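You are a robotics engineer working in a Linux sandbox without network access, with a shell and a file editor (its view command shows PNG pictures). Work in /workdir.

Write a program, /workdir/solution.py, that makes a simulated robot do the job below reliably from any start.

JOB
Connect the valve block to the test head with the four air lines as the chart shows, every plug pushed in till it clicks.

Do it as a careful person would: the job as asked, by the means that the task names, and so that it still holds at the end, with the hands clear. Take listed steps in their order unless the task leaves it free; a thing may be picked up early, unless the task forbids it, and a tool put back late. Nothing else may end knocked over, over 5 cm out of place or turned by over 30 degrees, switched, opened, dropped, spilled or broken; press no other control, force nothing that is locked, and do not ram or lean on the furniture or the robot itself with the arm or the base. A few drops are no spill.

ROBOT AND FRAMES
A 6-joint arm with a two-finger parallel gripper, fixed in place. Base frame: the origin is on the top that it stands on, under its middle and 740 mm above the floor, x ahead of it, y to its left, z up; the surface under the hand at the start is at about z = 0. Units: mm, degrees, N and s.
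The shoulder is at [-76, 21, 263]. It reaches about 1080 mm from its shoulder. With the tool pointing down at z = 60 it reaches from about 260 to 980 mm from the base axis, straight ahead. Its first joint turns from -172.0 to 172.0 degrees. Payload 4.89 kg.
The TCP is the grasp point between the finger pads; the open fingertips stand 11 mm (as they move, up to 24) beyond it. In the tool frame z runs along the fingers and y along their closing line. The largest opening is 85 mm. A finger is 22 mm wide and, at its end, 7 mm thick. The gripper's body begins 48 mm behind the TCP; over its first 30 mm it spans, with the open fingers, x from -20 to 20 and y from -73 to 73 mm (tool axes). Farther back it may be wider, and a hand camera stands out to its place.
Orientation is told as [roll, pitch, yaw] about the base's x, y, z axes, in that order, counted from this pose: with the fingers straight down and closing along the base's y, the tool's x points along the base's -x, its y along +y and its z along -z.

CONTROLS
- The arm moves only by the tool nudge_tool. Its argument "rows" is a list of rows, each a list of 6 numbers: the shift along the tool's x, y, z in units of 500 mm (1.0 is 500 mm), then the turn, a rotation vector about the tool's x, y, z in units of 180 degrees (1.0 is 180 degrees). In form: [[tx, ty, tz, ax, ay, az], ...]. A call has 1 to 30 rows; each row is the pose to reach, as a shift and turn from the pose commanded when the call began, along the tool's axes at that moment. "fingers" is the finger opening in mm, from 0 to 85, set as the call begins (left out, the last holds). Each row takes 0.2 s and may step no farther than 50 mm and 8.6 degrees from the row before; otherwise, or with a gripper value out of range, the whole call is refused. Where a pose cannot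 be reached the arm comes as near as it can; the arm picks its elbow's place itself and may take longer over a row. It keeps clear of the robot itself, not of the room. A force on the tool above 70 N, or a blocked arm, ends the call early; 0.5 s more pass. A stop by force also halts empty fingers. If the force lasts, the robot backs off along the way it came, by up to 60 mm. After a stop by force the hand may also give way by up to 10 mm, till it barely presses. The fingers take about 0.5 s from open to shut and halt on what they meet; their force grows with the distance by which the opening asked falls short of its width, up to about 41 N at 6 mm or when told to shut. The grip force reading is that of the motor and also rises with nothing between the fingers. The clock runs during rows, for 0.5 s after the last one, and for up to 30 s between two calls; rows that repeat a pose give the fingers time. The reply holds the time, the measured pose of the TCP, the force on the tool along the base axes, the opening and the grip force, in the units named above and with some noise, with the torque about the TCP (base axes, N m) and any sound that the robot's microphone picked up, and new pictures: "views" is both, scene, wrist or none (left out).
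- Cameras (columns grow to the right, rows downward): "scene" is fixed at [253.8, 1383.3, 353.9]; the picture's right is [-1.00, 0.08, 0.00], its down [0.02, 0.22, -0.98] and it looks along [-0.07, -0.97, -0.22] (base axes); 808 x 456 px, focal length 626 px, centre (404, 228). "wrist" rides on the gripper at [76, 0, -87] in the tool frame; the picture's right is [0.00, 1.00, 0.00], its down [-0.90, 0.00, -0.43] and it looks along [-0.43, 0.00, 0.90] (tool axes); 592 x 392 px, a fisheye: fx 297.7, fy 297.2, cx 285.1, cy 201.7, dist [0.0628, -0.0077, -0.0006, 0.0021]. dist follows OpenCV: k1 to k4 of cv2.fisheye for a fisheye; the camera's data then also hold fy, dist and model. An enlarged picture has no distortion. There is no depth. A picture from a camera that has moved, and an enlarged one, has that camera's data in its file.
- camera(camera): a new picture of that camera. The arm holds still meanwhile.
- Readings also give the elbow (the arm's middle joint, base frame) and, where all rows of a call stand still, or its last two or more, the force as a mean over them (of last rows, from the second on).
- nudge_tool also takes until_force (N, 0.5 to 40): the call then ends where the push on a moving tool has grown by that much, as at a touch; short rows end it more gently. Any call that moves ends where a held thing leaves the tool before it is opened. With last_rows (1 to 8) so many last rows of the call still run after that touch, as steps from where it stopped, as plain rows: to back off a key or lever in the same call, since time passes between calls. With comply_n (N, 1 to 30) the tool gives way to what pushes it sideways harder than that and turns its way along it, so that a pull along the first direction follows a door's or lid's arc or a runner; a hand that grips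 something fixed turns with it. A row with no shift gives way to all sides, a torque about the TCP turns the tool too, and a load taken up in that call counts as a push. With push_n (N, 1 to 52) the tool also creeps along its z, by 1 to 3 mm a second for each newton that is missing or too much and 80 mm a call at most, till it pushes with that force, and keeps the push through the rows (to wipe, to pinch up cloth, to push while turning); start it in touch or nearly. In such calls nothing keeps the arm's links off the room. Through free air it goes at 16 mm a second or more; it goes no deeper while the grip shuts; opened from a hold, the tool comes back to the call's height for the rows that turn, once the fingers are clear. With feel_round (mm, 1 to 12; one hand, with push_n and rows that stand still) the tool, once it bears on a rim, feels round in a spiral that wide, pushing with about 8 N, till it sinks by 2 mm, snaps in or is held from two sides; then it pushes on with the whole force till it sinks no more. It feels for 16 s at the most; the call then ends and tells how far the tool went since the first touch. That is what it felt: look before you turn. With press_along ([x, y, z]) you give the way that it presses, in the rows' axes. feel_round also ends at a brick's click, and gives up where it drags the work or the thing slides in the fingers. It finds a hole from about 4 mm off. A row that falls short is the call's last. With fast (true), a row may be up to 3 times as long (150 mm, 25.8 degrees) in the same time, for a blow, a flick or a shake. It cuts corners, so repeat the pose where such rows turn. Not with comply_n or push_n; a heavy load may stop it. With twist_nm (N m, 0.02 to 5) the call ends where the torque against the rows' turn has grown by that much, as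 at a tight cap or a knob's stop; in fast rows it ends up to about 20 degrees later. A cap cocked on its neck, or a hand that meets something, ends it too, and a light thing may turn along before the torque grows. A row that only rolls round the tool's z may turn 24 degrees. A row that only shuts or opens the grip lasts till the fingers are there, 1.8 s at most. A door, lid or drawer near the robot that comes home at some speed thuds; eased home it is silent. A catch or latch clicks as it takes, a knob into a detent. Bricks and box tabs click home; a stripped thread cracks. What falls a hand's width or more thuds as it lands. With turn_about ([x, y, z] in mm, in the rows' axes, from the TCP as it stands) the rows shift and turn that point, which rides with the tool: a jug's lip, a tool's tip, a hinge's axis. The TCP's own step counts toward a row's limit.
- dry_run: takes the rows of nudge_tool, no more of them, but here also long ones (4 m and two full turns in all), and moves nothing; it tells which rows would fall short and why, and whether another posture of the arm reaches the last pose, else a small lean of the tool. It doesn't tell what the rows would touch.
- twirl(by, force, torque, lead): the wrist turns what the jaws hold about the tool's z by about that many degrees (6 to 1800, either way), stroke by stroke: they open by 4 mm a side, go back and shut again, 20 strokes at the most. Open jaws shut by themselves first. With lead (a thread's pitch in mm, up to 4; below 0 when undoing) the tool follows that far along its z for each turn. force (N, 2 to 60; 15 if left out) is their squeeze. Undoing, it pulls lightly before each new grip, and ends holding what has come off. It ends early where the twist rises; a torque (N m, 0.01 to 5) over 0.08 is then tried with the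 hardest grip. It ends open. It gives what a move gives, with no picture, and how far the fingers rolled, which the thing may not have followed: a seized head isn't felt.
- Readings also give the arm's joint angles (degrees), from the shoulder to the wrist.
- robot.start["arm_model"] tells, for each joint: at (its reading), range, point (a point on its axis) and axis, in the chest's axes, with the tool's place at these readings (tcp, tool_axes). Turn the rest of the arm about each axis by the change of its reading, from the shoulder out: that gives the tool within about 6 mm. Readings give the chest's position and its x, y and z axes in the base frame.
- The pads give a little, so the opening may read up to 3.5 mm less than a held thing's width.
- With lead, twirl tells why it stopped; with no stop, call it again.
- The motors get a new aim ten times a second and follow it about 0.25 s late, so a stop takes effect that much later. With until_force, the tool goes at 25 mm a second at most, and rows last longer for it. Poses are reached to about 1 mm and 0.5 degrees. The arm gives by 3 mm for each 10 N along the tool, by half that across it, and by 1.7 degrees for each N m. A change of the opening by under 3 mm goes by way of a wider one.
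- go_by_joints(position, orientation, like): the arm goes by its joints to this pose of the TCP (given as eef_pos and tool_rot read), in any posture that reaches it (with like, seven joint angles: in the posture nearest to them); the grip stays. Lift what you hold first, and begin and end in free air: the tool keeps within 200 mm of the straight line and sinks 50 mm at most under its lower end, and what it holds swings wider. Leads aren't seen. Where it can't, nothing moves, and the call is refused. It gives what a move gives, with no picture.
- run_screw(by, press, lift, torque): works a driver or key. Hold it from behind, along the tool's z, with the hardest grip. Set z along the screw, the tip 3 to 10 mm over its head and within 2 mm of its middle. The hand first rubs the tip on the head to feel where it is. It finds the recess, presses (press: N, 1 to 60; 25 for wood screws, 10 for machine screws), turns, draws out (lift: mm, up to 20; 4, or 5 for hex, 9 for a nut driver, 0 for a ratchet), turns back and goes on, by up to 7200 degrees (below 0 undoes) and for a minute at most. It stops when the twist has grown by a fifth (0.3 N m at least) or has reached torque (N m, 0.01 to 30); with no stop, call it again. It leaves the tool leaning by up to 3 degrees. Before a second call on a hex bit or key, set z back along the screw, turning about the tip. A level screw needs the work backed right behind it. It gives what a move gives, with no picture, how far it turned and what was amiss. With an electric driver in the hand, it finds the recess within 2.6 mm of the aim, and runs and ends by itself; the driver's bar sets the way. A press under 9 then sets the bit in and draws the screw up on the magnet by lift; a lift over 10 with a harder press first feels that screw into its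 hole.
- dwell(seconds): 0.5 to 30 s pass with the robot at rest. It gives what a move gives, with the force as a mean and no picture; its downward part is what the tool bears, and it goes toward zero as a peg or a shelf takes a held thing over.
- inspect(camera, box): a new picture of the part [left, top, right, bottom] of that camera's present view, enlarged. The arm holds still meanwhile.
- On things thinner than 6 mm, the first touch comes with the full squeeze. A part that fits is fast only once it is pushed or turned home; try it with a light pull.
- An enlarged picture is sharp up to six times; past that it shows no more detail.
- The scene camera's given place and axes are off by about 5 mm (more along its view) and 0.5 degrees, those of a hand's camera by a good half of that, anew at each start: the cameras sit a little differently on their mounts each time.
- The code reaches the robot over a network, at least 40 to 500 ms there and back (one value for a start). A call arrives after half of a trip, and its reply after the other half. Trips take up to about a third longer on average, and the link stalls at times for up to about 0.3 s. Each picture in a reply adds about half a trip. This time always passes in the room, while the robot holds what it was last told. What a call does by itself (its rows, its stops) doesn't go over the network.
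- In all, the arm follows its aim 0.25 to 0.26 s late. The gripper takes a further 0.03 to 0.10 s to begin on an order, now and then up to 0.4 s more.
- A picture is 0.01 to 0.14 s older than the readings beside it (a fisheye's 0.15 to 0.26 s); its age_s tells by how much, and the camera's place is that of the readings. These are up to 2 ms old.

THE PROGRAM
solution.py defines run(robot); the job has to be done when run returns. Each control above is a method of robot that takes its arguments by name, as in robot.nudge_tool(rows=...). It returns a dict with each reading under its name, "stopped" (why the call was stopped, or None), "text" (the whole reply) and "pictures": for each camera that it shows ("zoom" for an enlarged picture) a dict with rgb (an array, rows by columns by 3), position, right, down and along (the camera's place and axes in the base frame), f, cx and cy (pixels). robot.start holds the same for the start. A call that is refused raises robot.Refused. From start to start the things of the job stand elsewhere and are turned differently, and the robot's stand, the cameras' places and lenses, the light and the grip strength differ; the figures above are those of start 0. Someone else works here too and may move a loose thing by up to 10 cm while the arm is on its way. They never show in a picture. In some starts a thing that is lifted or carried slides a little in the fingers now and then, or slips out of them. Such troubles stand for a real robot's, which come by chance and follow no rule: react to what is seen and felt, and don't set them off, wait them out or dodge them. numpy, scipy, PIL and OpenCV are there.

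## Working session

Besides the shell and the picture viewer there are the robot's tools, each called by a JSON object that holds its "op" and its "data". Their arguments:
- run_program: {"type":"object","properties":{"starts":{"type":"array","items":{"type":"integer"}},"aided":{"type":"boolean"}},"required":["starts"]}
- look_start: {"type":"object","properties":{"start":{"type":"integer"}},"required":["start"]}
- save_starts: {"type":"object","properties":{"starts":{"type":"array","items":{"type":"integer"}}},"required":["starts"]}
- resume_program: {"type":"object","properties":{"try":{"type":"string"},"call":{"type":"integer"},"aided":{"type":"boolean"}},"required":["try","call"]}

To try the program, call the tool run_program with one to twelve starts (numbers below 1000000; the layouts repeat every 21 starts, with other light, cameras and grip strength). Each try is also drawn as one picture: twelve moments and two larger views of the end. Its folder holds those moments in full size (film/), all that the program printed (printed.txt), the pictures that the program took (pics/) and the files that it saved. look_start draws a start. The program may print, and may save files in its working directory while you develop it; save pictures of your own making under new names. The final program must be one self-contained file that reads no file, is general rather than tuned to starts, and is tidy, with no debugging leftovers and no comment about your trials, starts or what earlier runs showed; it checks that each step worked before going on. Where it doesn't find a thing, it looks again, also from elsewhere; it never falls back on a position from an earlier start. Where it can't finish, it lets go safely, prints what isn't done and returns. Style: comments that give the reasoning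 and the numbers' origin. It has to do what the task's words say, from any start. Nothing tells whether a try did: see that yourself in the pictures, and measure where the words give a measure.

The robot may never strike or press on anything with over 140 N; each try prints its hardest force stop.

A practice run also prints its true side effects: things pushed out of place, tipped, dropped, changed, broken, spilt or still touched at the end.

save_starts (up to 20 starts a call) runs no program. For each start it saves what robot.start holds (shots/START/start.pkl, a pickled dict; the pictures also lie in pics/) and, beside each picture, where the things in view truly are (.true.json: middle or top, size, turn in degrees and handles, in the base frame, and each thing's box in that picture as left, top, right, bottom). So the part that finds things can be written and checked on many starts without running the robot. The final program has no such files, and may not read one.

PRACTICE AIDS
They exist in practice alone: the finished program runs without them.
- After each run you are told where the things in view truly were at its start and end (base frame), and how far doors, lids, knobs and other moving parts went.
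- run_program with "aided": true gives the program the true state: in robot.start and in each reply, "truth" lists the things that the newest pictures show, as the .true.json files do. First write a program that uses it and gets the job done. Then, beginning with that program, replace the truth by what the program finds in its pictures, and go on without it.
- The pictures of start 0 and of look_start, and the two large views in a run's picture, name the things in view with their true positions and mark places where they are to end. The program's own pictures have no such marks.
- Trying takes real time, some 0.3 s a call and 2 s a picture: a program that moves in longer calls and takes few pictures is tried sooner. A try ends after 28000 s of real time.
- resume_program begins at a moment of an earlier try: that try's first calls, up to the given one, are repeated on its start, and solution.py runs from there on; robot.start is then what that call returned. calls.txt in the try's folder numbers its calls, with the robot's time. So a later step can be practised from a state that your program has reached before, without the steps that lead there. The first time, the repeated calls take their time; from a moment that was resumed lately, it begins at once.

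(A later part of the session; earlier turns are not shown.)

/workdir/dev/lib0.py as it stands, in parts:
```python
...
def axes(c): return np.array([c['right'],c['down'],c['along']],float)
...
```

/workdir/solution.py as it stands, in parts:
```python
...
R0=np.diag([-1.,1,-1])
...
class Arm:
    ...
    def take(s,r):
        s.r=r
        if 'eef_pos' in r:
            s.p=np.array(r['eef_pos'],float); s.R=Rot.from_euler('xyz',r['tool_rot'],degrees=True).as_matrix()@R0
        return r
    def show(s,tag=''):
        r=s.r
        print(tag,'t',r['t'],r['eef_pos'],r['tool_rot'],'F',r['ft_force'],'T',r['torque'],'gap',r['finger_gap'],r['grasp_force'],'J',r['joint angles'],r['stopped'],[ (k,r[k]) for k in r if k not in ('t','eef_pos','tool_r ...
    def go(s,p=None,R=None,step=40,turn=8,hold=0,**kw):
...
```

View /workdir/dev/a.png

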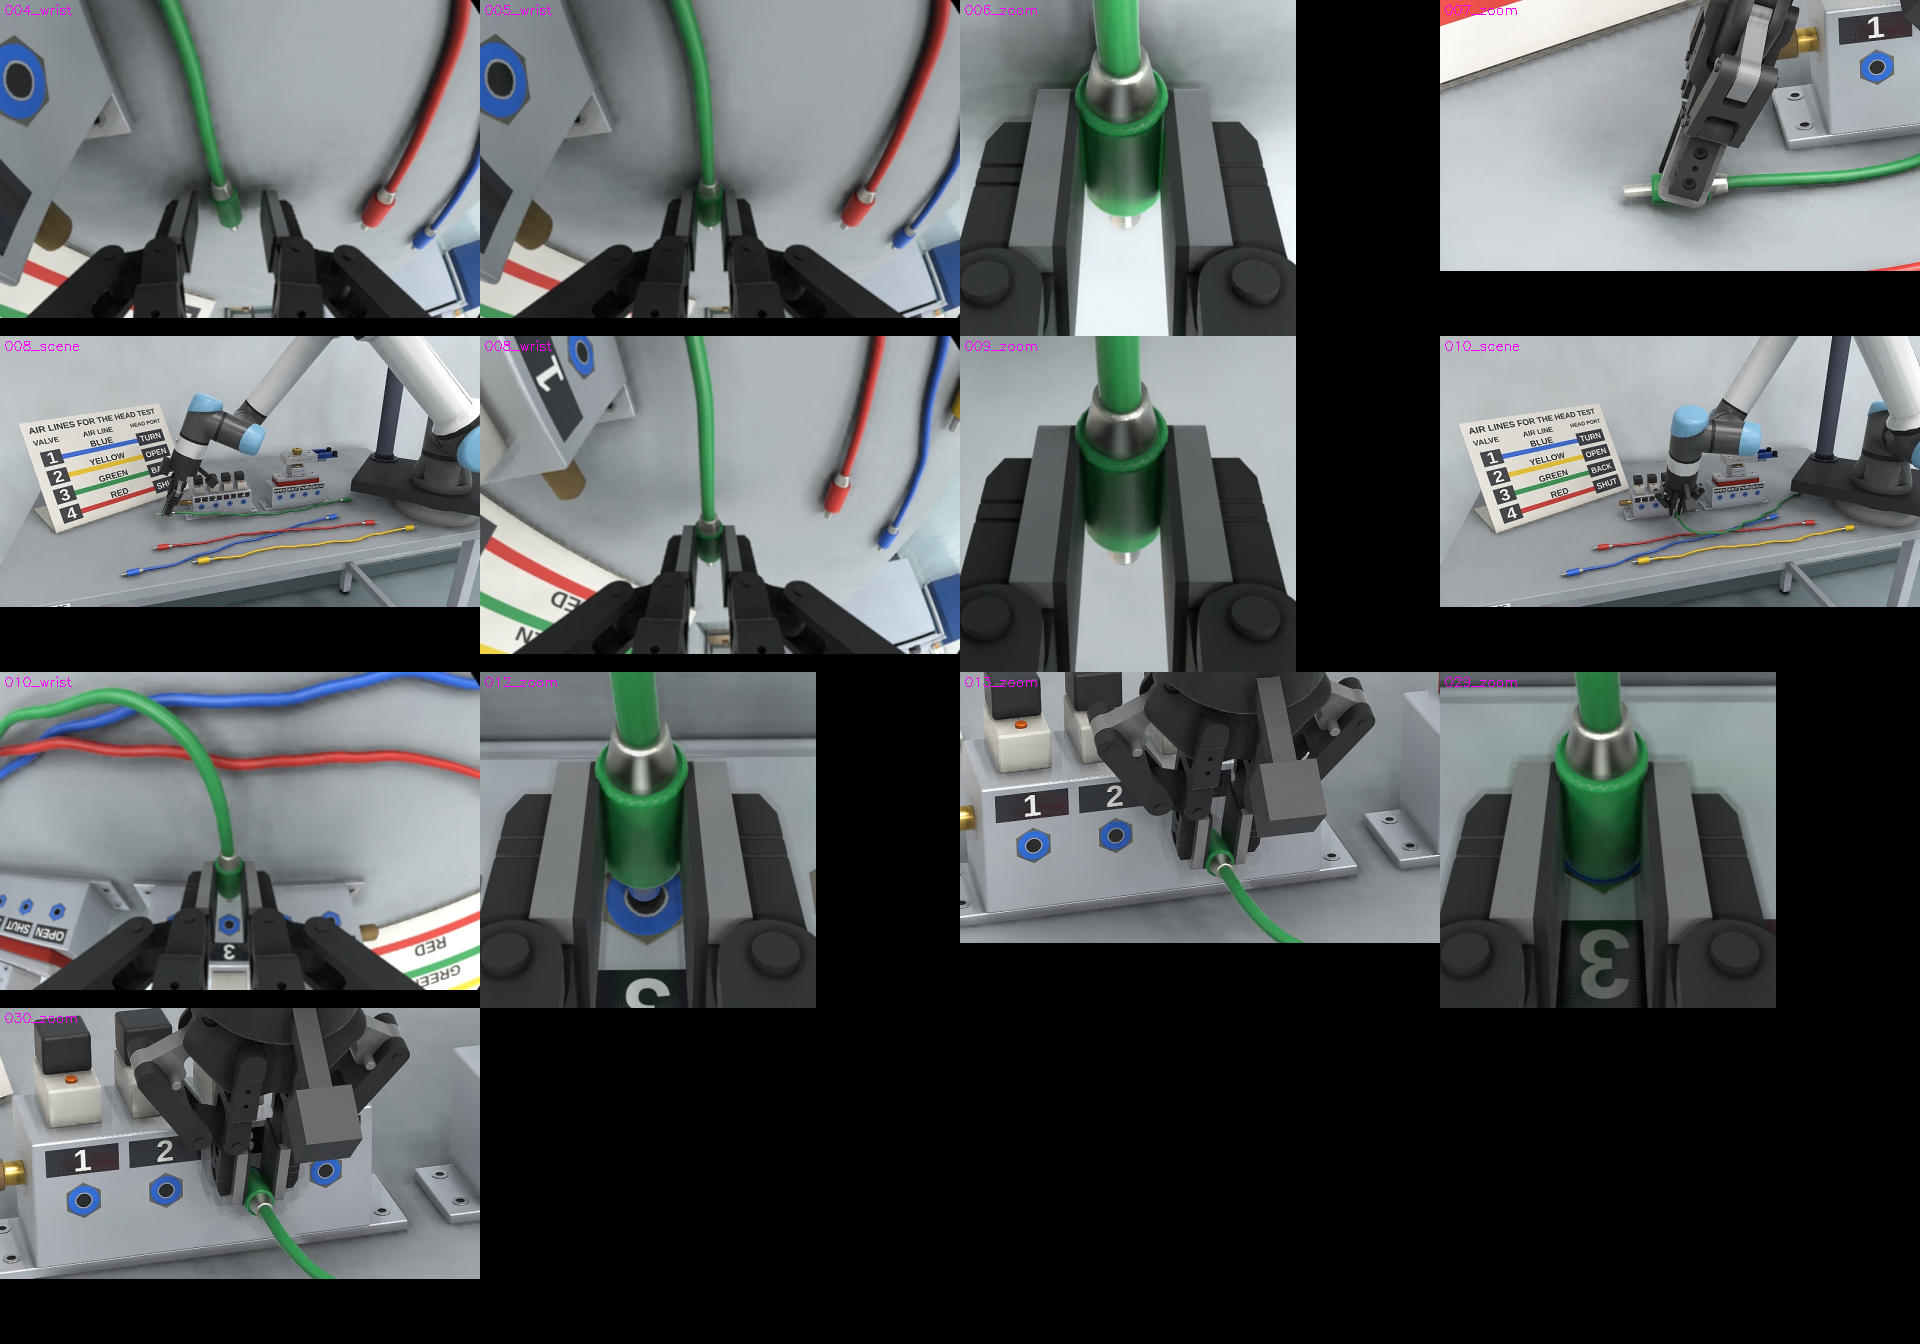

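```bash
cd /workdir; mkdir -p src; cat > src/p1_base.py <<'E'
"""Connect a valve block to a test head with four air lines, as a chart shows.

The ports are found with the fixed camera and measured with the hand's camera,
the chart is read, and then one plug after the other is looked for, picked up,
measured in the fingers and pushed in till it clicks.  A plug that can't be
gripped where it lies is first brought into the open by its hose.

Units are mm, degrees and N.  Once the ports are known, all places are in the
bench frame: origin on the table under the leftmost port, x to the right along
the ports, y into the ports, z up.
"""
import itertools

import cv2
import numpy as np
from scipy import ndimage
from scipy.optimize import least_squares, linear_sum_assignment
from scipy.sparse import coo_matrix
from scipy.sparse.csgraph import dijkstra
from scipy.spatial import cKDTree
from scipy.spatial.transform import Rotation

X, Y, Z = np.eye(3)
TOOL_DOWN = np.diag([-1.0, 1.0, -1.0])  # the tool's axes at orientation [0, 0, 0]


class Trouble(Exception):
    """A step that can't be done; the text says which."""


def unit(v):
    v = np.asarray(v, float)
    return v / np.maximum(np.linalg.norm(v, axis=-1, keepdims=True), 1e-9)


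def norm(v):
    return np.linalg.norm(v, axis=-1)


def wrap(angle):
    return (angle + 180.0) % 360.0 - 180.0


def turn(axis, angle):
    return Rotation.from_rotvec(np.asarray(axis) * angle, degrees=True).as_matrix()


def turn_between(a, b):
    """The rotation vector (degrees, in a's axes) that takes orientation a to b."""
    return Rotation.from_matrix(a.T @ b).as_rotvec(degrees=True)


def direction(heading, pitch=0.0):
    h, p = np.radians(heading), np.radians(pitch)
    return np.array([np.cos(h) * np.cos(p), np.sin(h) * np.cos(p), np.sin(p)])


def heading_of(v):
    return np.degrees(np.arctan2(v[1], v[0]))


def pitch_of(v):
    return np.degrees(np.arctan2(v[2], np.hypot(v[0], v[1])))


def hand(heading, lean=0.0, roll=0.0):
    """Tool axes with the camera behind, looking toward `heading`; the fingers
    point `lean` degrees ahead of straight down."""
    angles = [heading, -lean, roll]
    return Rotation.from_euler("ZYX", angles, degrees=True).as_matrix() @ TOOL_DOWN


# ---------------------------------------------------------------- pictures

class View:
    """A picture with its camera's place (pos) and axes (rows right, down, along)."""

    def __init__(self, picture):
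        self.rgb = np.asarray(picture["rgb"])
        self.pos = np.array(picture["position"], float)
        self.axes = np.array([picture[k] for k in ("right", "down", "along")], float)
        self.f = np.array([picture["f"], picture.get("fy", picture["f"])], float)
        self.centre = np.array([picture["cx"], picture["cy"]], float) - 0.5
        self.dist = picture["dist"] if picture.get("model") == "fisheye" else None
        self.size = np.array(self.rgb.shape[1::-1])
        self.hidden = np.zeros(self.rgb.shape[:2], bool)  # covered by the robot

    def moved(self, pos, axes):
        other = object.__new__(View)
        other.__dict__.update(self.__dict__, pos=pos, axes=axes)
        return other

    def corrected(self, error):
        """With the mounting error (shift, rotation vector; camera axes) taken out."""
        return self.moved(self.pos + error[:3] @ self.axes, turn(error[3:], 1).T @ self.axes)

    def in_frame(self, origin, axes):
        return self.moved((self.pos - origin) @ axes, self.axes @ axes)

    def _stretch(self, t):
        k, t2 = self.dist, t * t
        return 1 + t2 * (k[0] + t2 * (k[1] + t2 * (k[2] + t2 * k[3])))

    def project(self, points):
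        q = (np.asarray(points, float) - self.pos) @ self.axes.T
        if self.dist is None:
            scale = 1 / np.maximum(q[..., 2], 1e-3)
        else:
            r = np.hypot(q[..., 0], q[..., 1]) + 1e-9
            t = np.arctan2(r, q[..., 2])
            scale = t * self._stretch(np.minimum(t, 1.4)) / r
        return self.centre + self.f * q[..., :2] * scale[..., None]

    def rays(self, pixels):
        m = (np.asarray(pixels, float) - self.centre) / self.f
        if self.dist is None:
            return unit(np.concatenate([m, np.ones_like(m[..., :1])], -1)) @ self.axes
        r = norm(m)[..., None] + 1e-9
        t = r
        for _ in range(10):
            t = r / self._stretch(t)
        return np.concatenate([m / r * np.sin(t), np.cos(t)], -1) @ self.axes

    def on_plane(self, pixels, offset, normal=Z):
        d = self.rays(pixels)
        return self.pos + d * ((offset - self.pos @ normal) / (d @ normal))[..., None]

    def inside(self, pixels, margin=0):
        return np.all((pixels >= margin) & (pixels <= self.size - 1 - margin), -1)

    def pixel_size(self, points):
        """The width (mm) that one pixel covers at these points."""
        return norm(np.asarray(points) - self.pos) / self.f[0]

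    def patch(self, middle, across, up, half, step):
        """The picture's content on a plane, squared up; also each pixel's offsets."""
        a, b = np.meshgrid(np.arange(-half[0], half[0] + 1e-6, step),
                           -np.arange(-half[1], half[1] + 1e-6, step))
        uv = self.project(middle + a[..., None] * across + b[..., None] * up)
        uv = uv.astype(np.float32)
        image = cv2.remap(self.rgb, uv[..., 0], uv[..., 1], cv2.INTER_CUBIC)
        return image.astype(np.float32), a, b


def sample(image, pixels, order=1):
    coords = [pixels[..., 1].ravel(), pixels[..., 0].ravel()]
    values = ndimage.map_coordinates(image, coords, order=order, mode="nearest")
    return values.reshape(pixels.shape[:-1])


def crossing(origins, rays):
    """The point nearest to all the rays."""
    across = [np.eye(3) - np.outer(d, d) for d in rays]
    return np.linalg.lstsq(sum(across), sum(m @ o for m, o in zip(across, origins)), rcond=None)[0]


# ---------------------------------------------------------------- the arm

class Kinematics:
    """Joint angles for a tool pose, in closed form, from the robot's own arm model.

    The wrist has two postures for each pose (side +1 and -1).  Their last
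    joints differ by half a turn, so what is past the stop in one is free in the other.
    """

    def __init__(self, start):
        model = start["arm_model"]
        at = np.array(model["point"], float) + start["chest position"]
        axis = np.array(model["axis"], float)
        tcp = np.array(model["tcp"], float) + start["chest position"]

        def flat(v):
            return norm(v - axis[1] * (v @ axis[1]))

        self.shoulder = np.array([at[0, 0], at[0, 1], at[1, 2]])
        self.upper, self.fore = flat(at[3] - at[1]), flat(at[4] - at[3])
        self.tool = (tcp - at[5]) @ axis[6]
        wrist = tcp - self.tool * axis[6]
        self.offset = (wrist - self.shoulder) @ axis[1]
        self.link = (at[5] - wrist) @ axis[5]
        self.limits = np.array(model["range"], float)

    def solve(self, p, R, side):
        """The seven joint readings and points along the wrist's housings, or None."""
        wrist = p - self.tool * R[:, 2]
        d = wrist - self.shoulder
        r = np.hypot(d[0], d[1])
        if r < self.offset + 30:
            return None
        q1 = np.arctan2(d[1], d[0]) - np.arcsin(self.offset / r)
        out = np.array([np.cos(q1), np.sin(q1), 0.0])
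        left = np.array([-out[1], out[0], 0.0])
        link = side * unit(np.cross(left, R[:, 2]))
        d = d + self.link * link
        span = np.hypot(d @ out, d[2])
        bend = (span ** 2 - self.upper ** 2 - self.fore ** 2) / (2 * self.upper * self.fore)
        if abs(bend) > 1:
            return None
        q4 = np.arccos(bend)
        q2 = np.arctan2(d @ out, d[2]) - np.arctan2(self.fore * np.sin(q4), self.upper + self.fore * bend)
        q5 = q2 + q4 - np.arctan2(link[2], -link @ out)
        q6 = side * np.arccos(np.clip(R[:, 2] @ left, -1, 1))
        q7 = np.arctan2(np.cross(link, R[:, 0]) @ R[:, 2], link @ R[:, 0])
        q = np.degrees([q1, q2, 0.0, q4, q5, q6, q7])
        middle = self.limits.mean(1)
        joint = wrist + self.link * link
        elbow = self.shoulder + self.upper * (np.sin(q2) * out + np.cos(q2) * Z)
        end = joint - self.offset * left
        points = [wrist, joint, joint - 0.5 * self.offset * left, end, 0.7 * end + 0.3 * elbow]
        return middle + wrap(q - middle), np.array(points)


class Arm:
    """The robot, with poses and pictures told in the working frame."""

    def __init__(self, robot):
        self.robot = robot
        self.kinematics = Kinematics(robot.start)
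        self.origin, self.axes = np.zeros(3), np.eye(3)
        self.camera_error = np.zeros(6)
        self.heard = []
        self.take(robot.start)

    def take(self, reply):
        self.reply = reply
        base = Rotation.from_euler("xyz", reply["tool_rot"], degrees=True).as_matrix()
        self.p = (np.array(reply["eef_pos"]) - self.origin) @ self.axes
        self.R = self.axes.T @ base @ TOOL_DOWN
        self.force = np.array(reply.get("mean force", reply["ft_force"])) @ self.axes
        self.gap = reply["finger_gap"]
        self.joints = np.array(reply["joint angles"])
        self.side = 1 if self.joints[5] > 0 else -1
        self.stopped = reply["stopped"]
        if reply.get("heard"):
            self.heard.append(str(reply["heard"]))

    def set_frame(self, origin, axes):
        self.origin, self.axes = origin, axes
        self.take(dict(self.reply, heard=None))

    def to_base(self, p):
        return self.origin + np.asarray(p) @ self.axes.T

    def from_base(self, p):
        return (np.asarray(p) - self.origin) @ self.axes

    def solve(self, p, R, side):
        """Joint angles and wrist points of a pose that is clear of all joint stops."""
        found = self.kinematics.solve(self.to_base(p), self.axes @ R, side)
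        if found is None:
            return None
        q, points = found
        # Margins: the model is good to about a degree; a straight elbow or
        # wrist makes the tool's motion jerky.
        margin = np.array([5, 5, 0, 4, 4, 5, 4])
        low, high = self.kinematics.limits.T
        if np.any(q < low + margin) or np.any(q > high - margin) or q[3] < 18 or not 20 < abs(q[5]) < 160:
            return None
        return q, self.from_base(points)

    @staticmethod
    def between(start, end, step, angle):
        """Evenly spaced poses after `start` up to `end`."""
        (p0, R0), (p1, R1) = start, end
        w = turn_between(R0, R1)
        n = int(max(1, np.ceil(norm(p1 - p0) / step), np.ceil(norm(w) / angle)))
        return [(p0 + (p1 - p0) * k / n, R0 @ turn(w, k / n)) for k in range(1, n + 1)]

    def follow(self, poses, step=45.0, angle=8.0, hold=0, views="none", **options):
        """Go through the poses; False if the robot ended the motion early."""
        path, last = [], (self.p, self.R)
        for pose in poses:
            path += self.between(last, pose, step, angle)
            last = pose
        path += [last] * hold
        while path:
            part, path = path[:30], path[30:]
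            # A call's first row starts from the pose reached, which may be a
            # little off the path: lead in from there.
            lead = self.between((self.p, self.R), part[0], 49.0, 8.5)
            part, path = (lead + part[1:])[:30], (lead + part[1:])[30:] + path
            rows = [[*((p - self.p) @ self.R / 500), *(turn_between(self.R, R) / 180)] for p, R in part]
            self.take(self.robot.nudge_tool(rows=np.array(rows).tolist(),
                                            views="none" if path else views, **options))
            if self.stopped:
                return False
        return True

    def go(self, p=None, R=None, **options):
        return self.follow([(self.p if p is None else p, self.R if R is None else R)], **options)

    def go_exactly(self, p, R, within=0.5):
        """Poses are reached to about 1 mm only; small moves take out the rest."""
        for _ in range(4):
            if norm(self.p - p) < within and norm(turn_between(self.R, R)) < 0.7:
                break
            self.go(p, R, hold=1)

    def view(self, picture):
        return View(picture).corrected(self.camera_error).in_frame(self.origin, self.axes)

    def look(self, poses=(), **options):
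        """Go through the poses and take a picture.  The fisheye's pictures are up to
        0.26 s old, hence two rows at rest."""
        poses = list(poses) or [(self.p, self.R)]
        if not self.follow(poses, hold=2, views="wrist", **options):
            self.go(hold=2, views="wrist")
        self.picture = self.reply["pictures"]["wrist"]
        return self.view(self.picture)

    def zoom(self, camera, picture, pixels, margin, least):
        """An enlarged picture of the part of `picture` that holds these pixels."""
        size = np.array(picture["rgb"].shape[1::-1])
        low, high = pixels.min(0) - margin, pixels.max(0) + margin
        half = np.minimum(np.maximum(high - low, least), size) / 2
        middle = np.clip((low + high) / 2, half, size - half)
        box = [int(round(v)) for v in (*(middle - half), *(middle + half))]
        return self.robot.inspect(camera=camera, box=box)["pictures"]["zoom"]
E
cat > src/p2_bench.py <<'E'


# ---------------------------------------------------------------- the ports

# The hardware, measured from pictures: two blocks side by side, each with four
# ports 40 mm apart and 40 mm above the table; a port is a blue ring.
PORT_X = np.array([0, 40, 80, 120, 230, 270, 310, 350], float)
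PORT_Z = 40.0
RING_RADIUS, BORE_RADIUS = 7.7, 4.3
COLOURS = ("red", "yellow", "green", "blue")


def balanced(rgb):
    """The picture with its cast taken out: most of any view is grey bench or wall."""
    image = rgb.astype(np.float32)
    flat = image[::4, ::4].reshape(-1, 3) + 1
    light = flat.sum(1)
    flat = flat[(light > 0.6 * np.percentile(light, 80)) & (flat.max(1) < 250)]
    if len(flat) < 50:
        return image
    cast = np.median(flat / flat.mean(1, keepdims=True), 0)
    return image / np.clip(cast, 0.75, 1.3).astype(np.float32)


def colourfulness(image):
    """For each line colour, how strongly each pixel has it: 0 grey, about 0.5 pure."""
    r, g, b = np.moveaxis(image, -1, 0)
    light = image.max(-1) + 25  # keeps the grain of dark parts from counting
    return {"red": (r - g - 1.0 * np.abs(g - b)) / light,
            "yellow": (np.minimum(g - b, 2.0 * (g - b) - (r - g)) - 2.0 * np.maximum(g - r, 0)) / light,
            "green": np.minimum(g - r, 2.0 * (g - b)) / light,
            "blue": np.minimum(b - r, 2.0 * (b - g)) / light}


def blue_rings(view):
    """Pixels at the middles of blue rings with a dark hole."""
    blue = colourfulness(balanced(view.rgb))["blue"]
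    grey = view.rgb.mean(2)
    found = []
    for level in (0.18, 0.28, 0.38):
        labels, _ = ndimage.label(blue > level, np.ones((3, 3)))
        for k, box in enumerate(ndimage.find_objects(labels)):
            ring = labels[box] == k + 1
            disc = ndimage.binary_fill_holes(ring)
            hole = disc & ~ring
            if hole.sum() < 3 or not 0.04 < hole.sum() / disc.sum() < 0.6 or disc.mean() < 0.5:
                continue
            corner = np.array([box[1].start, box[0].start])
            middle, inner = (np.argwhere(m).mean(0)[::-1] for m in (disc, hole))
            centred = norm(middle - inner) < 0.15 * np.sqrt(disc.sum())
            dark = grey[box][hole].min() < np.median(grey[box][ring])
            if centred and dark and all(norm(corner + middle - f) > 4 for f in found):
                found.append(corner + middle)
    return np.array(found).reshape(-1, 2)


def port_places(bench):
    """The eight ports for bench = (x, y, z of the first port, heading of the row)."""
    return bench[:3] + PORT_X[:, None] * direction(bench[3])


def match_ports(view, rings):
    """The bench whose row of ports explains most of the rings, or None."""
    rings = rings[view.rays(rings)[:, 2] < -0.05]
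    points = view.on_plane(rings, PORT_Z)
    best = (0, 0, None)
    for a, b in itertools.permutations(range(len(rings)), 2):
        along = points[b] - points[a]
        if np.cross(along, points[a] - view.pos)[2] <= 0:  # ports are seen from the front
            continue
        for i, j in itertools.combinations(range(8), 2):
            scale = norm(along) / (PORT_X[j] - PORT_X[i])
            if j - i < 3 or not 0.88 < scale < 1.12:
                continue
            places = points[a] + (PORT_X - PORT_X[i])[:, None] * unit(along) * scale
            miss = norm(view.project(places)[:, None] - rings) * view.pixel_size(places)[:, None]
            hit = miss.min(1) < 3.0
            if (hit.sum(), -miss.min(1)[hit].sum()) > best[:2]:
                guess = np.array([*places[0], heading_of(along)])
                best = (hit.sum(), -miss.min(1)[hit].sum(), (guess, hit, rings[miss.argmin(1)]))
    if best[0] < 6:
        return None
    guess, hit, seen = best[2]

    def misfit(bench):
        pixels = (view.project(port_places(bench)) - seen)[hit]
        return np.append(pixels.ravel(), (bench[2] - PORT_Z) / 20)

    return least_squares(misfit, guess).x


def find_bench(arm):
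    """The row of ports to about 2 cm, from enlarged parts of the fixed camera's view."""
    picture = arm.robot.start["pictures"]["scene"]
    size = np.array(picture["rgb"].shape[1::-1])
    tiles = sorted(itertools.product(np.linspace(0.2, 0.8, 5), repeat=2),
                   key=lambda t: norm(np.array(t) - (0.5, 0.55)))
    for tile in tiles:
        view = View(arm.zoom("scene", picture, size * np.array([tile]), 0, 0.38 * size))
        bench = match_ports(view, blue_rings(view))
        if bench is not None:
            return bench
    return None
E
cat src/p1_base.py src/p2_bench.py > solution.py; cat >> solution.py <<'E'
import time
def run(robot):
    t=time.time()
    arm=Arm(robot); k=arm.kinematics
    b=find_bench(arm)
    print('BENCH',np.round(b,1).tolist(), round(t%10000), round(time.time()-t,1))
    robot.inspect(camera='scene',box=[0,100,360,410])
E
```

```text
(no output)
```

{"op": "run_program", "data": {"starts": [0,1,2,3,4,5,6,7,8,9,10]}}

```text
start 0: the program ran to its end; ended at 1 s after 2 calls; force stops 0; side effects: none; picture: runs/007_start0/film.png
truly, at the start (base frame, mm): blue air line middle [126.0, 400.0, 5.0]; blue air plug middle [255.0, 645.0, 7.0], turned -26.0 degrees; blue air plug middle [-25.0, 169.0, 7.0], turned 141.0 degrees; yellow air line middle [90.0, 532.0, 4.0]; yellow air plug middle [292.0, 720.0, 7.0], turned -39.0 degrees; yellow air plug middle [-113.0, 344.0, 7.0], turned 131.0 degrees; green air line middle [178.0, 479.0, 9.0]; green air plug middle [337.0, 705.0, 8.0], turned -33.0 degrees; green air plug middle [-9.0, 277.0, 7.0], turned 134.0 degrees; red air line middle [186.0, 495.0, 5.0]; red air plug middle [432.0, 621.0, 7.0], turned 114.0 degrees; red air plug middle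 [-47.0, 347.0, 7.0], turned -53.0 degrees
truly, at the end (base frame, mm): blue air line middle [126.0, 400.0, 5.0]; blue air plug middle [255.0, 645.0, 7.0], turned -26.0 degrees; blue air plug middle [-25.0, 169.0, 7.0], turned 141.0 degrees; yellow air line middle [90.0, 532.0, 4.0]; yellow air plug middle [292.0, 720.0, 7.0], turned -39.0 degrees; yellow air plug middle [-113.0, 344.0, 7.0], turned 131.0 degrees; green air line middle [178.0, 479.0, 9.0]; green air plug middle [337.0, 705.0, 8.0], turned -33.0 degrees; green air plug middle [-9.0, 277.0, 7.0], turned 134.0 degrees; red air line middle [186.0, 495.0, 5.0]; red air plug middle [432.0, 621.0, 7.0], turned 114.0 degrees; red air plug middle [-47.0, 347.0, 7.0], turned -53.0 degrees
BENCH [273.6, 466.0, 48.1, -135.1] 7026 2.2

start 1: the program ran to its end; ended at 0 s after 2 calls; force stops 0; side effects: none; picture: runs/007_start1/film.png
truly, at the start (base frame, mm): blue air line middle [349.0, 241.0, 5.0]; blue air plug middle [624.0, 216.0, 7.0], turned 83.0 degrees; blue air plug middle [73.0, 251.0, 7.0], turned -93.0 degrees; yellow air line middle [473.0, 289.0, 4.0]; yellow air plug middle [749.0, 308.0, 7.0], turned -38.0 degrees; yellow air plug middle [196.0, 288.0, 7.0], turned -84.0 degrees; green air line middle [501.0, 209.0, 4.0]; green air plug middle [777.0, 228.0, 7.0], turned 91.0 degrees; green air plug middle [225.0, 192.0, 7.0], turned 90.0 degrees; red air line middle [322.0, 250.0, 4.0]; red air plug middle [597.0, 242.0, 7.0], turned -89.0 degrees; red air plug middle [50.0, 210.0, 7.0], turned -75.0 degrees
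truly, at the end (base frame, mm): blue air line middle [349.0, 241.0, 5.0]; blue air plug middle [624.0, 216.0, 7.0], turned 83.0 degrees; blue air plug middle [73.0, 251.0, 7.0], turned -93.0 degrees; yellow air line middle [473.0, 289.0, 4.0]; yellow air plug middle [749.0, 308.0, 7.0], turned -38.0 degrees; yellow air plug middle [196.0, 288.0, 7.0], turned -84.0 degrees; green air line middle [501.0, 209.0, 4.0]; green air plug middle [777.0, 228.0, 7.0], turned 91.0 degrees; green air plug middle [225.0, 192.0, 7.0], turned 90.0 degrees; red air line middle [322.0, 250.0, 4.0]; red air plug middle [597.0, 242.0, 7.0], turned -89.0 degrees; red air plug middle [50.0, 210.0, 7.0], turned -75.0 degrees
BENCH [572.3, 118.1, 35.7, 179.8] 7026 2.1

start 2: the program ran to its end; ended at 1 s after 2 calls; force stops 0; side effects: none; picture: runs/007_start2/film.png
truly, at the start (base frame, mm): blue air line middle [399.0, 326.0, 5.0]; blue air plug middle [662.0, 244.0, 7.0], turned -110.0 degrees; blue air plug middle [129.0, 369.0, 7.0], turned 88.0 degrees; yellow air line middle [512.0, 342.0, 4.0]; yellow air plug middle [784.0, 372.0, 7.0], turned -78.0 degrees; yellow air plug middle [241.0, 379.0, 8.0], turned 130.0 degrees; green air line middle [303.0, 256.0, 4.0]; green air plug middle [580.0, 243.0, 7.0], turned 84.0 degrees; green air plug middle [27.0, 267.0, 7.0], turned 86.0 degrees; red air line middle [491.0, 420.0, 4.0]; red air plug middle [767.0, 438.0, 7.0], turned 91.0 degrees; red air plug middle [214.0, 412.0, 7.0], turned -91.0 degrees
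truly, at the end (base frame, mm): blue air line middle [399.0, 326.0, 5.0]; blue air plug middle [662.0, 244.0, 7.0], turned -110.0 degrees; blue air plug middle [129.0, 369.0, 7.0], turned 88.0 degrees; yellow air line middle [512.0, 342.0, 4.0]; yellow air plug middle [784.0, 372.0, 7.0], turned -78.0 degrees; yellow air plug middle [241.0, 379.0, 8.0], turned 130.0 degrees; green air line middle [303.0, 256.0, 4.0]; green air plug middle [580.0, 243.0, 7.0], turned 84.0 degrees; green air plug middle [27.0, 267.0, 7.0], turned 86.0 degrees; red air line middle [491.0, 420.0, 4.0]; red air plug middle [767.0, 438.0, 7.0], turned 91.0 degrees; red air plug middle [214.0, 412.0, 7.0], turned -91.0 degrees
BENCH [574.2, 232.0, 32.7, 180.0] 7051 1.3

start 3: the program ran to its end; ended at 1 s after 2 calls; force stops 0; side effects: none; picture: runs/007_start3/film.png
truly, at the start (base frame, mm): blue air line middle [444.0, -397.0, 4.0]; blue air plug middle [676.0, -548.0, 7.0], turned -128.0 degrees; blue air plug middle [215.0, -242.0, 7.0], turned -117.0 degrees; yellow air line middle [370.0, -245.0, 4.0]; yellow air plug middle [565.0, -441.0, 7.0], turned -127.0 degrees; yellow air plug middle [174.0, -49.0, 7.0], turned 43.0 degrees; green air line middle [283.0, -422.0, 4.0]; green air plug middle [488.0, -608.0, 7.0], turned 39.0 degrees; green air plug middle [80.0, -235.0, 7.0], turned 44.0 degrees; red air line middle [376.0, -356.0, 5.0]; red air plug middle [566.0, -556.0, 7.0], turned 44.0 degrees; red air plug middle [196.0, -145.0, 7.0], turned -142.0 degrees
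truly, at the end (base frame, mm): blue air line middle [444.0, -397.0, 4.0]; blue air plug middle [676.0, -548.0, 7.0], turned -128.0 degrees; blue air plug middle [215.0, -242.0, 7.0], turned -117.0 degrees; yellow air line middle [370.0, -245.0, 4.0]; yellow air plug middle [565.0, -441.0, 7.0], turned -127.0 degrees; yellow air plug middle [174.0, -49.0, 7.0], turned 43.0 degrees; green air line middle [283.0, -422.0, 4.0]; green air plug middle [488.0, -608.0, 7.0], turned 39.0 degrees; green air plug middle [80.0, -235.0, 7.0], turned 44.0 degrees; red air line middle [376.0, -356.0, 5.0]; red air plug middle [566.0, -556.0, 7.0], turned 44.0 degrees; red air plug middle [196.0, -145.0, 7.0], turned -142.0 degrees
BENCH [395.5, -550.5, 37.4, 134.2] 7050 1.9

start 4: the program ran to its end; ended at 1 s after 2 calls; force stops 0; side effects: none; picture: runs/007_start4/film.png
truly, at the start (base frame, mm): blue air line middle [610.0, 316.0, 6.0]; blue air plug middle [880.0, 376.0, 7.0], turned -80.0 degrees; blue air plug middle [337.0, 272.0, 8.0], turned -157.0 degrees; yellow air line middle [415.0, 360.0, 4.0]; yellow air plug middle [689.0, 369.0, 7.0], turned 77.0 degrees; yellow air plug middle [139.0, 368.0, 7.0], turned 86.0 degrees; green air line middle [488.0, 220.0, 4.0]; green air plug middle [763.0, 198.0, 7.0], turned 76.0 degrees; green air plug middle [212.0, 243.0, 7.0], turned 82.0 degrees; red air line middle [569.0, 364.0, 5.0]; red air plug middle [838.0, 304.0, 7.0], turned 73.0 degrees; red air plug middle [295.0, 399.0, 7.0], turned -97.0 degrees
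truly, at the end (base frame, mm): blue air line middle [610.0, 316.0, 6.0]; blue air plug middle [880.0, 376.0, 7.0], turned -80.0 degrees; blue air plug middle [337.0, 272.0, 8.0], turned -157.0 degrees; yellow air line middle [415.0, 360.0, 4.0]; yellow air plug middle [689.0, 369.0, 7.0], turned 77.0 degrees; yellow air plug middle [139.0, 368.0, 7.0], turned 86.0 degrees; green air line middle [488.0, 220.0, 4.0]; green air plug middle [763.0, 198.0, 7.0], turned 76.0 degrees; green air plug middle [212.0, 243.0, 7.0], turned 82.0 degrees; red air line middle [569.0, 364.0, 5.0]; red air plug middle [838.0, 304.0, 7.0], turned 73.0 degrees; red air plug middle [295.0, 399.0, 7.0], turned -97.0 degrees
BENCH [676.1, 182.7, 36.1, -179.8] 7039 1.4

start 5: the program ran to its end; ended at 1 s after 2 calls; force stops 0; side effects: none; picture: runs/007_start5/film.png
truly, at the start (base frame, mm): blue air line middle [414.0, 246.0, 4.0]; blue air plug middle [690.0, 266.0, 7.0], turned 91.0 degrees; blue air plug middle [138.0, 226.0, 7.0], turned 93.0 degrees; yellow air line middle [427.0, 338.0, 4.0]; yellow air plug middle [685.0, 411.0, 7.0], turned 118.0 degrees; yellow air plug middle [152.0, 324.0, 7.0], turned 89.0 degrees; green air line middle [574.0, 301.0, 4.0]; green air plug middle [851.0, 289.0, 7.0], turned 83.0 degrees; green air plug middle [298.0, 318.0, 7.0], turned -95.0 degrees; red air line middle [495.0, 340.0, 5.0]; red air plug middle [770.0, 324.0, 7.0], turned -93.0 degrees; red air plug middle [219.0, 356.0, 7.0], turned 89.0 degrees
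truly, at the end (base frame, mm): blue air line middle [414.0, 246.0, 4.0]; blue air plug middle [690.0, 266.0, 7.0], turned 91.0 degrees; blue air plug middle [138.0, 226.0, 7.0], turned 93.0 degrees; yellow air line middle [427.0, 338.0, 4.0]; yellow air plug middle [685.0, 411.0, 7.0], turned 118.0 degrees; yellow air plug middle [152.0, 324.0, 7.0], turned 89.0 degrees; green air line middle [574.0, 301.0, 4.0]; green air plug middle [851.0, 289.0, 7.0], turned 83.0 degrees; green air plug middle [298.0, 318.0, 7.0], turned -95.0 degrees; red air line middle [495.0, 340.0, 5.0]; red air plug middle [770.0, 324.0, 7.0], turned -93.0 degrees; red air plug middle [219.0, 356.0, 7.0], turned 89.0 degrees
BENCH [676.3, 193.8, 50.7, -179.6] 7040 1.4

start 6: the program ran to its end; ended at 1 s after 2 calls; force stops 0; side effects: none; picture: runs/007_start6/film.png
truly, at the start (base frame, mm): blue air line middle [352.0, -384.0, 36.0]; blue air plug middle [198.0, -572.0, 96.0], turned -66.0 degrees; blue air plug middle [401.0, -125.0, 7.0], turned 174.0 degrees; yellow air line middle [495.0, -506.0, 4.0]; yellow air plug middle [510.0, -782.0, 7.0], turned -169.0 degrees; yellow air plug middle [480.0, -229.0, 7.0], turned 1.0 degrees; green air line middle [320.0, -394.0, 4.0]; green air plug middle [349.0, -669.0, 7.0], turned -3.0 degrees; green air plug middle [290.0, -119.0, 7.0], turned 2.0 degrees; red air line middle [376.0, -513.0, 4.0]; red air plug middle [424.0, -785.0, 7.0], turned 4.0 degrees; red air plug middle [328.0, -240.0, 7.0], turned -168.0 degrees
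truly, at the end (base frame, mm): blue air line middle [352.0, -384.0, 36.0]; blue air plug middle [198.0, -572.0, 96.0], turned -66.0 degrees; blue air plug middle [401.0, -125.0, 7.0], turned 174.0 degrees; yellow air line middle [495.0, -506.0, 4.0]; yellow air plug middle [510.0, -782.0, 7.0], turned -169.0 degrees; yellow air plug middle [480.0, -229.0, 7.0], turned 1.0 degrees; green air line middle [320.0, -394.0, 4.0]; green air plug middle [349.0, -669.0, 7.0], turned -3.0 degrees; green air plug middle [290.0, -119.0, 7.0], turned 2.0 degrees; red air line middle [376.0, -513.0, 4.0]; red air plug middle [424.0, -785.0, 7.0], turned 4.0 degrees; red air plug middle [328.0, -240.0, 7.0], turned -168.0 degrees
BENCH [295.1, -593.1, 56.9, 90.9] 7026 2.3

start 7: the program ran to its end; ended at 1 s after 2 calls; force stops 0; side effects: none; picture: runs/007_start7/film.png
truly, at the start (base frame, mm): blue air line middle [685.0, 280.0, 5.0]; blue air plug middle [961.0, 262.0, 7.0], turned -93.0 degrees; blue air plug middle [410.0, 291.0, 7.0], turned 91.0 degrees; yellow air line middle [551.0, 400.0, 4.0]; yellow air plug middle [827.0, 416.0, 7.0], turned -79.0 degrees; yellow air plug middle [275.0, 384.0, 7.0], turned 91.0 degrees; green air line middle [657.0, 276.0, 4.0]; green air plug middle [929.0, 330.0, 7.0], turned -77.0 degrees; green air plug middle [384.0, 231.0, 7.0], turned 89.0 degrees; red air line middle [656.0, 351.0, 4.0]; red air plug middle [931.0, 378.0, 7.0], turned 93.0 degrees; red air plug middle [381.0, 324.0, 7.0], turned -84.0 degrees
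truly, at the end (base frame, mm): blue air line middle [685.0, 280.0, 5.0]; blue air plug middle [961.0, 262.0, 7.0], turned -93.0 degrees; blue air plug middle [410.0, 291.0, 7.0], turned 91.0 degrees; yellow air line middle [551.0, 400.0, 4.0]; yellow air plug middle [827.0, 416.0, 7.0], turned -79.0 degrees; yellow air plug middle [275.0, 384.0, 7.0], turned 91.0 degrees; green air line middle [657.0, 276.0, 4.0]; green air plug middle [929.0, 330.0, 7.0], turned -77.0 degrees; green air plug middle [384.0, 231.0, 7.0], turned 89.0 degrees; red air line middle [656.0, 351.0, 4.0]; red air plug middle [931.0, 378.0, 7.0], turned 93.0 degrees; red air plug middle [381.0, 324.0, 7.0], turned -84.0 degrees
BENCH [732.6, 180.0, 43.4, -179.7] 7040 1.6

start 8: the program ran to its end; ended at 1 s after 2 calls; force stops 0; side effects: none; picture: runs/007_start8/film.png
truly, at the start (base frame, mm): blue air line middle [515.0, 290.0, 4.0]; blue air plug middle [790.0, 290.0, 7.0], turned 87.0 degrees; blue air plug middle [250.0, 237.0, 7.0], turned 108.0 degrees; yellow air line middle [417.0, 233.0, 8.0]; yellow air plug middle [691.0, 196.0, 7.0], turned 90.0 degrees; yellow air plug middle [151.0, 308.0, 7.0], turned -112.0 degrees; green air line middle [623.0, 249.0, 4.0]; green air plug middle [898.0, 259.0, 7.0], turned 89.0 degrees; green air plug middle [351.0, 210.0, 7.0], turned 101.0 degrees; red air line middle [679.0, 337.0, 4.0]; red air plug middle [955.0, 350.0, 7.0], turned 89.0 degrees; red air plug middle [403.0, 325.0, 7.0], turned -86.0 degrees
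truly, at the end (base frame, mm): blue air line middle [515.0, 290.0, 4.0]; blue air plug middle [790.0, 290.0, 7.0], turned 87.0 degrees; blue air plug middle [250.0, 237.0, 7.0], turned 108.0 degrees; yellow air line middle [417.0, 233.0, 8.0]; yellow air plug middle [691.0, 196.0, 7.0], turned 90.0 degrees; yellow air plug middle [151.0, 308.0, 7.0], turned -112.0 degrees; green air line middle [623.0, 249.0, 4.0]; green air plug middle [898.0, 259.0, 7.0], turned 89.0 degrees; green air plug middle [351.0, 210.0, 7.0], turned 101.0 degrees; red air line middle [679.0, 337.0, 4.0]; red air plug middle [955.0, 350.0, 7.0], turned 89.0 degrees; red air plug middle [403.0, 325.0, 7.0], turned -86.0 degrees
BENCH [733.5, 181.2, 42.9, -179.3] 7026 2.3

start 9: the program ran to its end; ended at 1 s after 2 calls; force stops 0; side effects: none; picture: runs/007_start9/film.png
truly, at the start (base frame, mm): blue air line middle [411.0, 219.0, 10.0]; blue air plug middle [683.0, 191.0, 7.0], turned 75.0 degrees; blue air plug middle [138.0, 197.0, 8.0], turned -110.0 degrees; yellow air line middle [520.0, 389.0, 4.0]; yellow air plug middle [797.0, 382.0, 7.0], turned -84.0 degrees; yellow air plug middle [244.0, 397.0, 7.0], turned 87.0 degrees; green air line middle [364.0, 221.0, 8.0]; green air plug middle [638.0, 228.0, 8.0], turned -170.0 degrees; green air plug middle [94.0, 179.0, 7.0], turned 97.0 degrees; red air line middle [488.0, 242.0, 4.0]; red air plug middle [764.0, 261.0, 7.0], turned 92.0 degrees; red air plug middle [212.0, 225.0, 7.0], turned -68.0 degrees
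truly, at the end (base frame, mm): blue air line middle [411.0, 219.0, 10.0]; blue air plug middle [683.0, 191.0, 7.0], turned 75.0 degrees; blue air plug middle [138.0, 197.0, 8.0], turned -110.0 degrees; yellow air line middle [520.0, 389.0, 4.0]; yellow air plug middle [797.0, 382.0, 7.0], turned -84.0 degrees; yellow air plug middle [244.0, 397.0, 7.0], turned 87.0 degrees; green air line middle [364.0, 221.0, 8.0]; green air plug middle [638.0, 228.0, 8.0], turned -170.0 degrees; green air plug middle [94.0, 179.0, 7.0], turned 97.0 degrees; red air line middle [488.0, 242.0, 4.0]; red air plug middle [764.0, 261.0, 7.0], turned 92.0 degrees; red air plug middle [212.0, 225.0, 7.0], turned -68.0 degrees
BENCH [575.5, 193.7, 44.6, -179.3] 7052 1.6

start 10: the program ran to its end; ended at 1 s after 2 calls; force stops 0; side effects: none; picture: runs/007_start10/film.png
truly, at the start (base frame, mm): blue air line middle [390.0, -511.0, 4.0]; blue air plug middle [387.0, -787.0, 7.0], turned -4.0 degrees; blue air plug middle [393.0, -234.0, 7.0], turned -2.0 degrees; yellow air line middle [463.0, -412.0, 4.0]; yellow air plug middle [485.0, -687.0, 7.0], turned 3.0 degrees; yellow air plug middle [418.0, -141.0, 7.0], turned 13.0 degrees; green air line middle [357.0, -492.0, 4.0]; green air plug middle [352.0, -769.0, 7.0], turned -10.0 degrees; green air plug middle [363.0, -216.0, 7.0], turned -5.0 degrees; red air line middle [459.0, -465.0, 5.0]; red air plug middle [422.0, -734.0, 7.0], turned 179.0 degrees; red air plug middle [565.0, -214.0, -8.0], turned 39.0 degrees
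truly, at the end (base frame, mm): blue air line middle [390.0, -511.0, 4.0]; blue air plug middle [387.0, -787.0, 7.0], turned -4.0 degrees; blue air plug middle [393.0, -234.0, 7.0], turned -2.0 degrees; yellow air line middle [463.0, -412.0, 4.0]; yellow air plug middle [485.0, -687.0, 7.0], turned 3.0 degrees; yellow air plug middle [418.0, -141.0, 7.0], turned 13.0 degrees; green air line middle [357.0, -492.0, 4.0]; green air plug middle [352.0, -769.0, 7.0], turned -10.0 degrees; green air plug middle [363.0, -216.0, 7.0], turned -5.0 degrees; red air line middle [459.0, -465.0, 5.0]; red air plug middle [422.0, -734.0, 7.0], turned 179.0 degrees; red air plug middle [565.0, -214.0, -8.0], turned 39.0 degrees
BENCH [292.3, -677.4, 35.8, 90.1] 7040 1.5
```

```bash
cd /workdir; python3 - <<'E'
s=open('src/p1_base.py').read()
s=s.replace('''# ---------------------------------------------------------------- pictures
''','''def hand_angles(R):
    heading, lean, roll = Rotation.from_matrix(R @ TOOL_DOWN).as_euler("ZYX", degrees=True)
    return np.array([heading, -lean, roll])


# ---------------------------------------------------------------- pictures
''')
s=s.replace('''        self.heard = []
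        self.take(robot.start)
''','''        self.heard = []
        self.take(robot.start)
        self.camera_place = (robot.start["pictures"]["wrist"]["position"] - self.p) @ self.R
''')
s=s.replace('''    def view(self, picture):''','''    def route(self, start, end, height):
        """Poses from start to end by way of this height, round the robot's base, with
        the hand turning the way that keeps the last joint off its stop."""
        (p0, R0), (p1, R1) = start, end
        axis = self.from_base(self.kinematics.shoulder) * (1, 1, 0)
        a0, a1 = hand_angles(R0), hand_angles(R1)
        change = wrap(a1 - a0)
        ends = [self.kinematics.solve(self.to_base(p), self.axes @ R) for p, R in (start, end)]
        if all(e is not None for e in ends):
            dq = ends[1][0] - ends[0][0]
            change[0] += 360 * np.round((dq[0] - dq[6] - change[0]) / 360)
        r0, r1 = norm((p0 - axis)[:2]), norm((p1 - axis)[:2])
        b0, swing = heading_of(p0 - axis), wrap(heading_of(p1 - axis) - heading_of(p0 - axis))
        z0, z1 = max(p0[2], height), max(p1[2], height)
        n = int(max(norm(p1 - p0) / 40, norm(change) / 7.5, 1)) + 1
        return [(axis + (r0 + (r1 - r0) * t) * direction(b0 + swing * t) + (z0 + (z1 - z0) * t) * Z,
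                 hand(*(a0 + change * t))) for t in np.linspace(0, 1, n + 1)] + [end]

    def route_to(self, p, R, height):
        return self.route((self.p, self.R), (p, R), height)

    def camera_pose(self, place, heading, lean):
        """The tool pose that puts the hand's camera at this place."""
        R = hand(heading, lean)
        return place - R @ self.camera_place, R

    def view(self, picture):''')
s=s.replace('''    The wrist has two postures for each pose (side +1 and -1).  Their last
    joints differ by half a turn, so what is past the stop in one is free in the other.
''','''    It keeps to the posture that the arm starts in: elbow up, wrist outward.
''')
s=s.replace('def solve(self, p, R, side):','def solve(self, p, R):').replace('link = side * unit(','link = unit(').replace('q6 = side * np','q6 = np').replace('self.axes @ R, side)','self.axes @ R)')
s=s.replace('''        self.side = 1 if self.joints[5] > 0 else -1\n''','')
s=s.replace('''        for pose in poses:
            path += self.between(last, pose, step, angle)
            last = pose
''','''        for pose in poses:
            if norm(pose[0] - last[0]) + norm(turn_between(last[1], pose[1])) > 0.01 or pose is poses[-1]:
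                path += self.between(last, pose, step, angle)
            last = pose
''')
open('src/p1_base.py','w').write(s)
E
cat >> src/p2_bench.py <<'E'


def ring_near(view, place, along, reach=4.0):
    """The pixel at the middle of the port ring within `reach` of `place`, or None."""
    step, half = 0.25, RING_RADIUS + 2.5
    corners = place + (half + reach) * np.array([along + Z, along - Z, Z - along, -along - Z])
    if not view.inside(view.project(corners)).all():
        return None
    image, _, _ = view.patch(place, along, Z, (half + reach,) * 2, step)
    blue = image[..., 2] - image[..., 0]
    grid = np.arange(-half, half + 1e-6, step)
    r = np.hypot(*np.meshgrid(grid, grid))
    model = ((r > BORE_RADIUS) & (r < RING_RADIUS)).astype(np.float32)
    model = cv2.GaussianBlur(model, (0, 0), max(0.9 * view.pixel_size(place), 0.4) / step)
    fit = cv2.matchTemplate(blue, model, cv2.TM_CCOEFF_NORMED)
    j, i = np.unravel_index(fit.argmax(), fit.shape)
    if fit[j, i] < 0.8 or min(i, j) == 0 or max(i, j) == len(fit) - 1:
        return None

    def peak(a, b, c):
        return 0.5 * (a - c) / (a - 2 * b + c)

    right = (i + peak(*fit[j, i - 1:i + 2])) * step - reach
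    down = (j + peak(*fit[j - 1:j + 2, i])) * step - reach
    return view.project(place + right * along - down * Z)


def fit_bench(bench, views):
    """The bench and the hand camera's mounting error that best explain the rings in
    these views, and the misfit of each ring in pixels."""
    x = np.concatenate([bench, np.zeros(6)])
    for reach in (8.0, 3.0):
        seen = []
        for view in views:
            for k, place in enumerate(port_places(x[:4])):
                pixel = ring_near(view.corrected(x[4:]), place, direction(x[3]), reach)
                if pixel is not None:
                    seen.append((view, k, pixel))
        if len(seen) < 4:
            raise Trouble("the hand's camera doesn't see the ports")

        def misfit(x):
            places = port_places(x[:4])
            pixels = [v.corrected(x[4:]).project(places[k]) - pixel for v, k, pixel in seen]
            # The mount is off by about 3 mm and 0.3 degrees; a ring is good to 0.2 pixels.
            return np.concatenate(pixels + [0.2 * x[4:7] / 3.0, 0.2 * x[7:] / 0.3])

        fit = least_squares(misfit, x, loss="soft_l1", f_scale=0.3)
        x = fit.x
    return x[:4], x[4:], norm(fit.fun[:-6].reshape(-1, 2))


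def use_bench(arm, bench):
    arm.set_frame(bench[:3] * (1, 1, 0), turn(Z, bench[3]))


def measure_bench(arm, bench):
    """Set up the bench frame to about 0.3 mm and return the ports' height.

    The ports are seen from several sides, which also shows how the hand's camera
    sits on its mount.  The hand stays above anything that may lie on the blocks."""
    use_bench(arm, bench)
    for place, lean in (((175, -340, 290), 35), ((175, -300, 380), 20), ((100, -380, 250), 45)):
        pose = arm.camera_pose(np.array(place, float), 90, lean)
        view = arm.look(arm.route_to(*pose, 380), fingers=85)
        ends = view.project([(-70, -30, 0), (420, -30, 0), (-70, 30, 80), (420, 30, 80)])
        close = View(arm.zoom("wrist", arm.picture, ends, 0, 100))
        bench = match_ports(close, blue_rings(close))
        if bench is not None:
            break
    else:
        raise Trouble("the hand's camera doesn't find the ports")
    use_bench(arm, bench)
    views = [View(arm.picture)]
    for place, heading, lean in (((330, -230, 210), 125, 35), ((190, -130, 270), 90, 10),
                                 ((175, -280, 190), 90, 45), ((20, -230, 210), 60, 35),
                                 ((60, -200, 220), 90, 30), ((290, -200, 220), 90, 30)):
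        pose = arm.camera_pose(np.array(place, float), heading, lean)
        if arm.solve(*pose) is None:
            continue
        arm.look(arm.route_to(*pose, 0))
        views.append(View(arm.picture))
        if len(views) >= 5:
            bench, error, misses = fit_bench(bench, views)
            if (misses < 0.6).sum() >= 20:
                use_bench(arm, bench)
                arm.camera_error = error
                return bench[2]
    raise Trouble("the pictures of the ports don't agree")
E
cat src/p1_base.py src/p2_bench.py > solution.py; cat >> solution.py <<'E'
import time,pickle
def run(robot):
    t=time.time()
    arm=Arm(robot)
    b=find_bench(arm)
    z=measure_bench(arm,b)
    print('BENCH',np.round(arm.origin,1).tolist(),round(heading_of(arm.axes[:,0]),2),round(z,2),np.round(arm.camera_error,2).tolist(),'robot',np.round(arm.from_base(arm.kinematics.shoulder)).tolist(), round(time.time()-t,1))
    views=[]
    for place,lean in (((0,-230,400),0),((175,-20,420),-22),((350,-230,400),0)):
        pose=arm.camera_pose(np.array(place,float),90,lean)
        views.append(arm.look(arm.route_to(*pose,0)))
        if arm.stopped or norm(arm.p-pose[0])>4: print(arm.stopped,arm.p-pose[0])
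    pickle.dump(dict(views=[v.__dict__ for v in views],origin=arm.origin,axes=arm.axes,z=z,err=arm.camera_error),open('survey.pkl','wb'))
    if abs(arm.origin[1]+558)<5 and abs(arm.origin[0]-395)<5:
        sc=robot.start['pictures']['scene']; S=View(sc).in_frame(arm.origin,arm.axes)
        p=np.array([150,-150,200.]); h=heading_of(S.pos-p)
        arm.follow(arm.route_to(p,hand(h+180),0),fingers=26,hold=2); print(arm.p,hand_angles(arm.R))
        z=arm.view(arm.zoom('scene',sc,S.project([p+Z*60]),0,np.array([260,146])))
        pickle.dump(dict(view=z.__dict__,p=arm.p,R=arm.R),open('hand.pkl','wb'))
        for b in ([150,-230,30],[170,-230,30],[200,-200,30],[260,0,30],[230,0,30]):
            P=arm.from_base(b); R=hand(180)
            r=robot.dry_run(rows=[[*((P+Z*150-arm.p)@arm.R/500),*(turn_between(arm.R,R)/180)],[*((P-arm.p)@arm.R/500),*(turn_between(arm.R,R)/180)]])
            print(b,{k:v for k,v in r.items() if k in('text','stopped')}, list(r))
E
```

```text
(no output)
```

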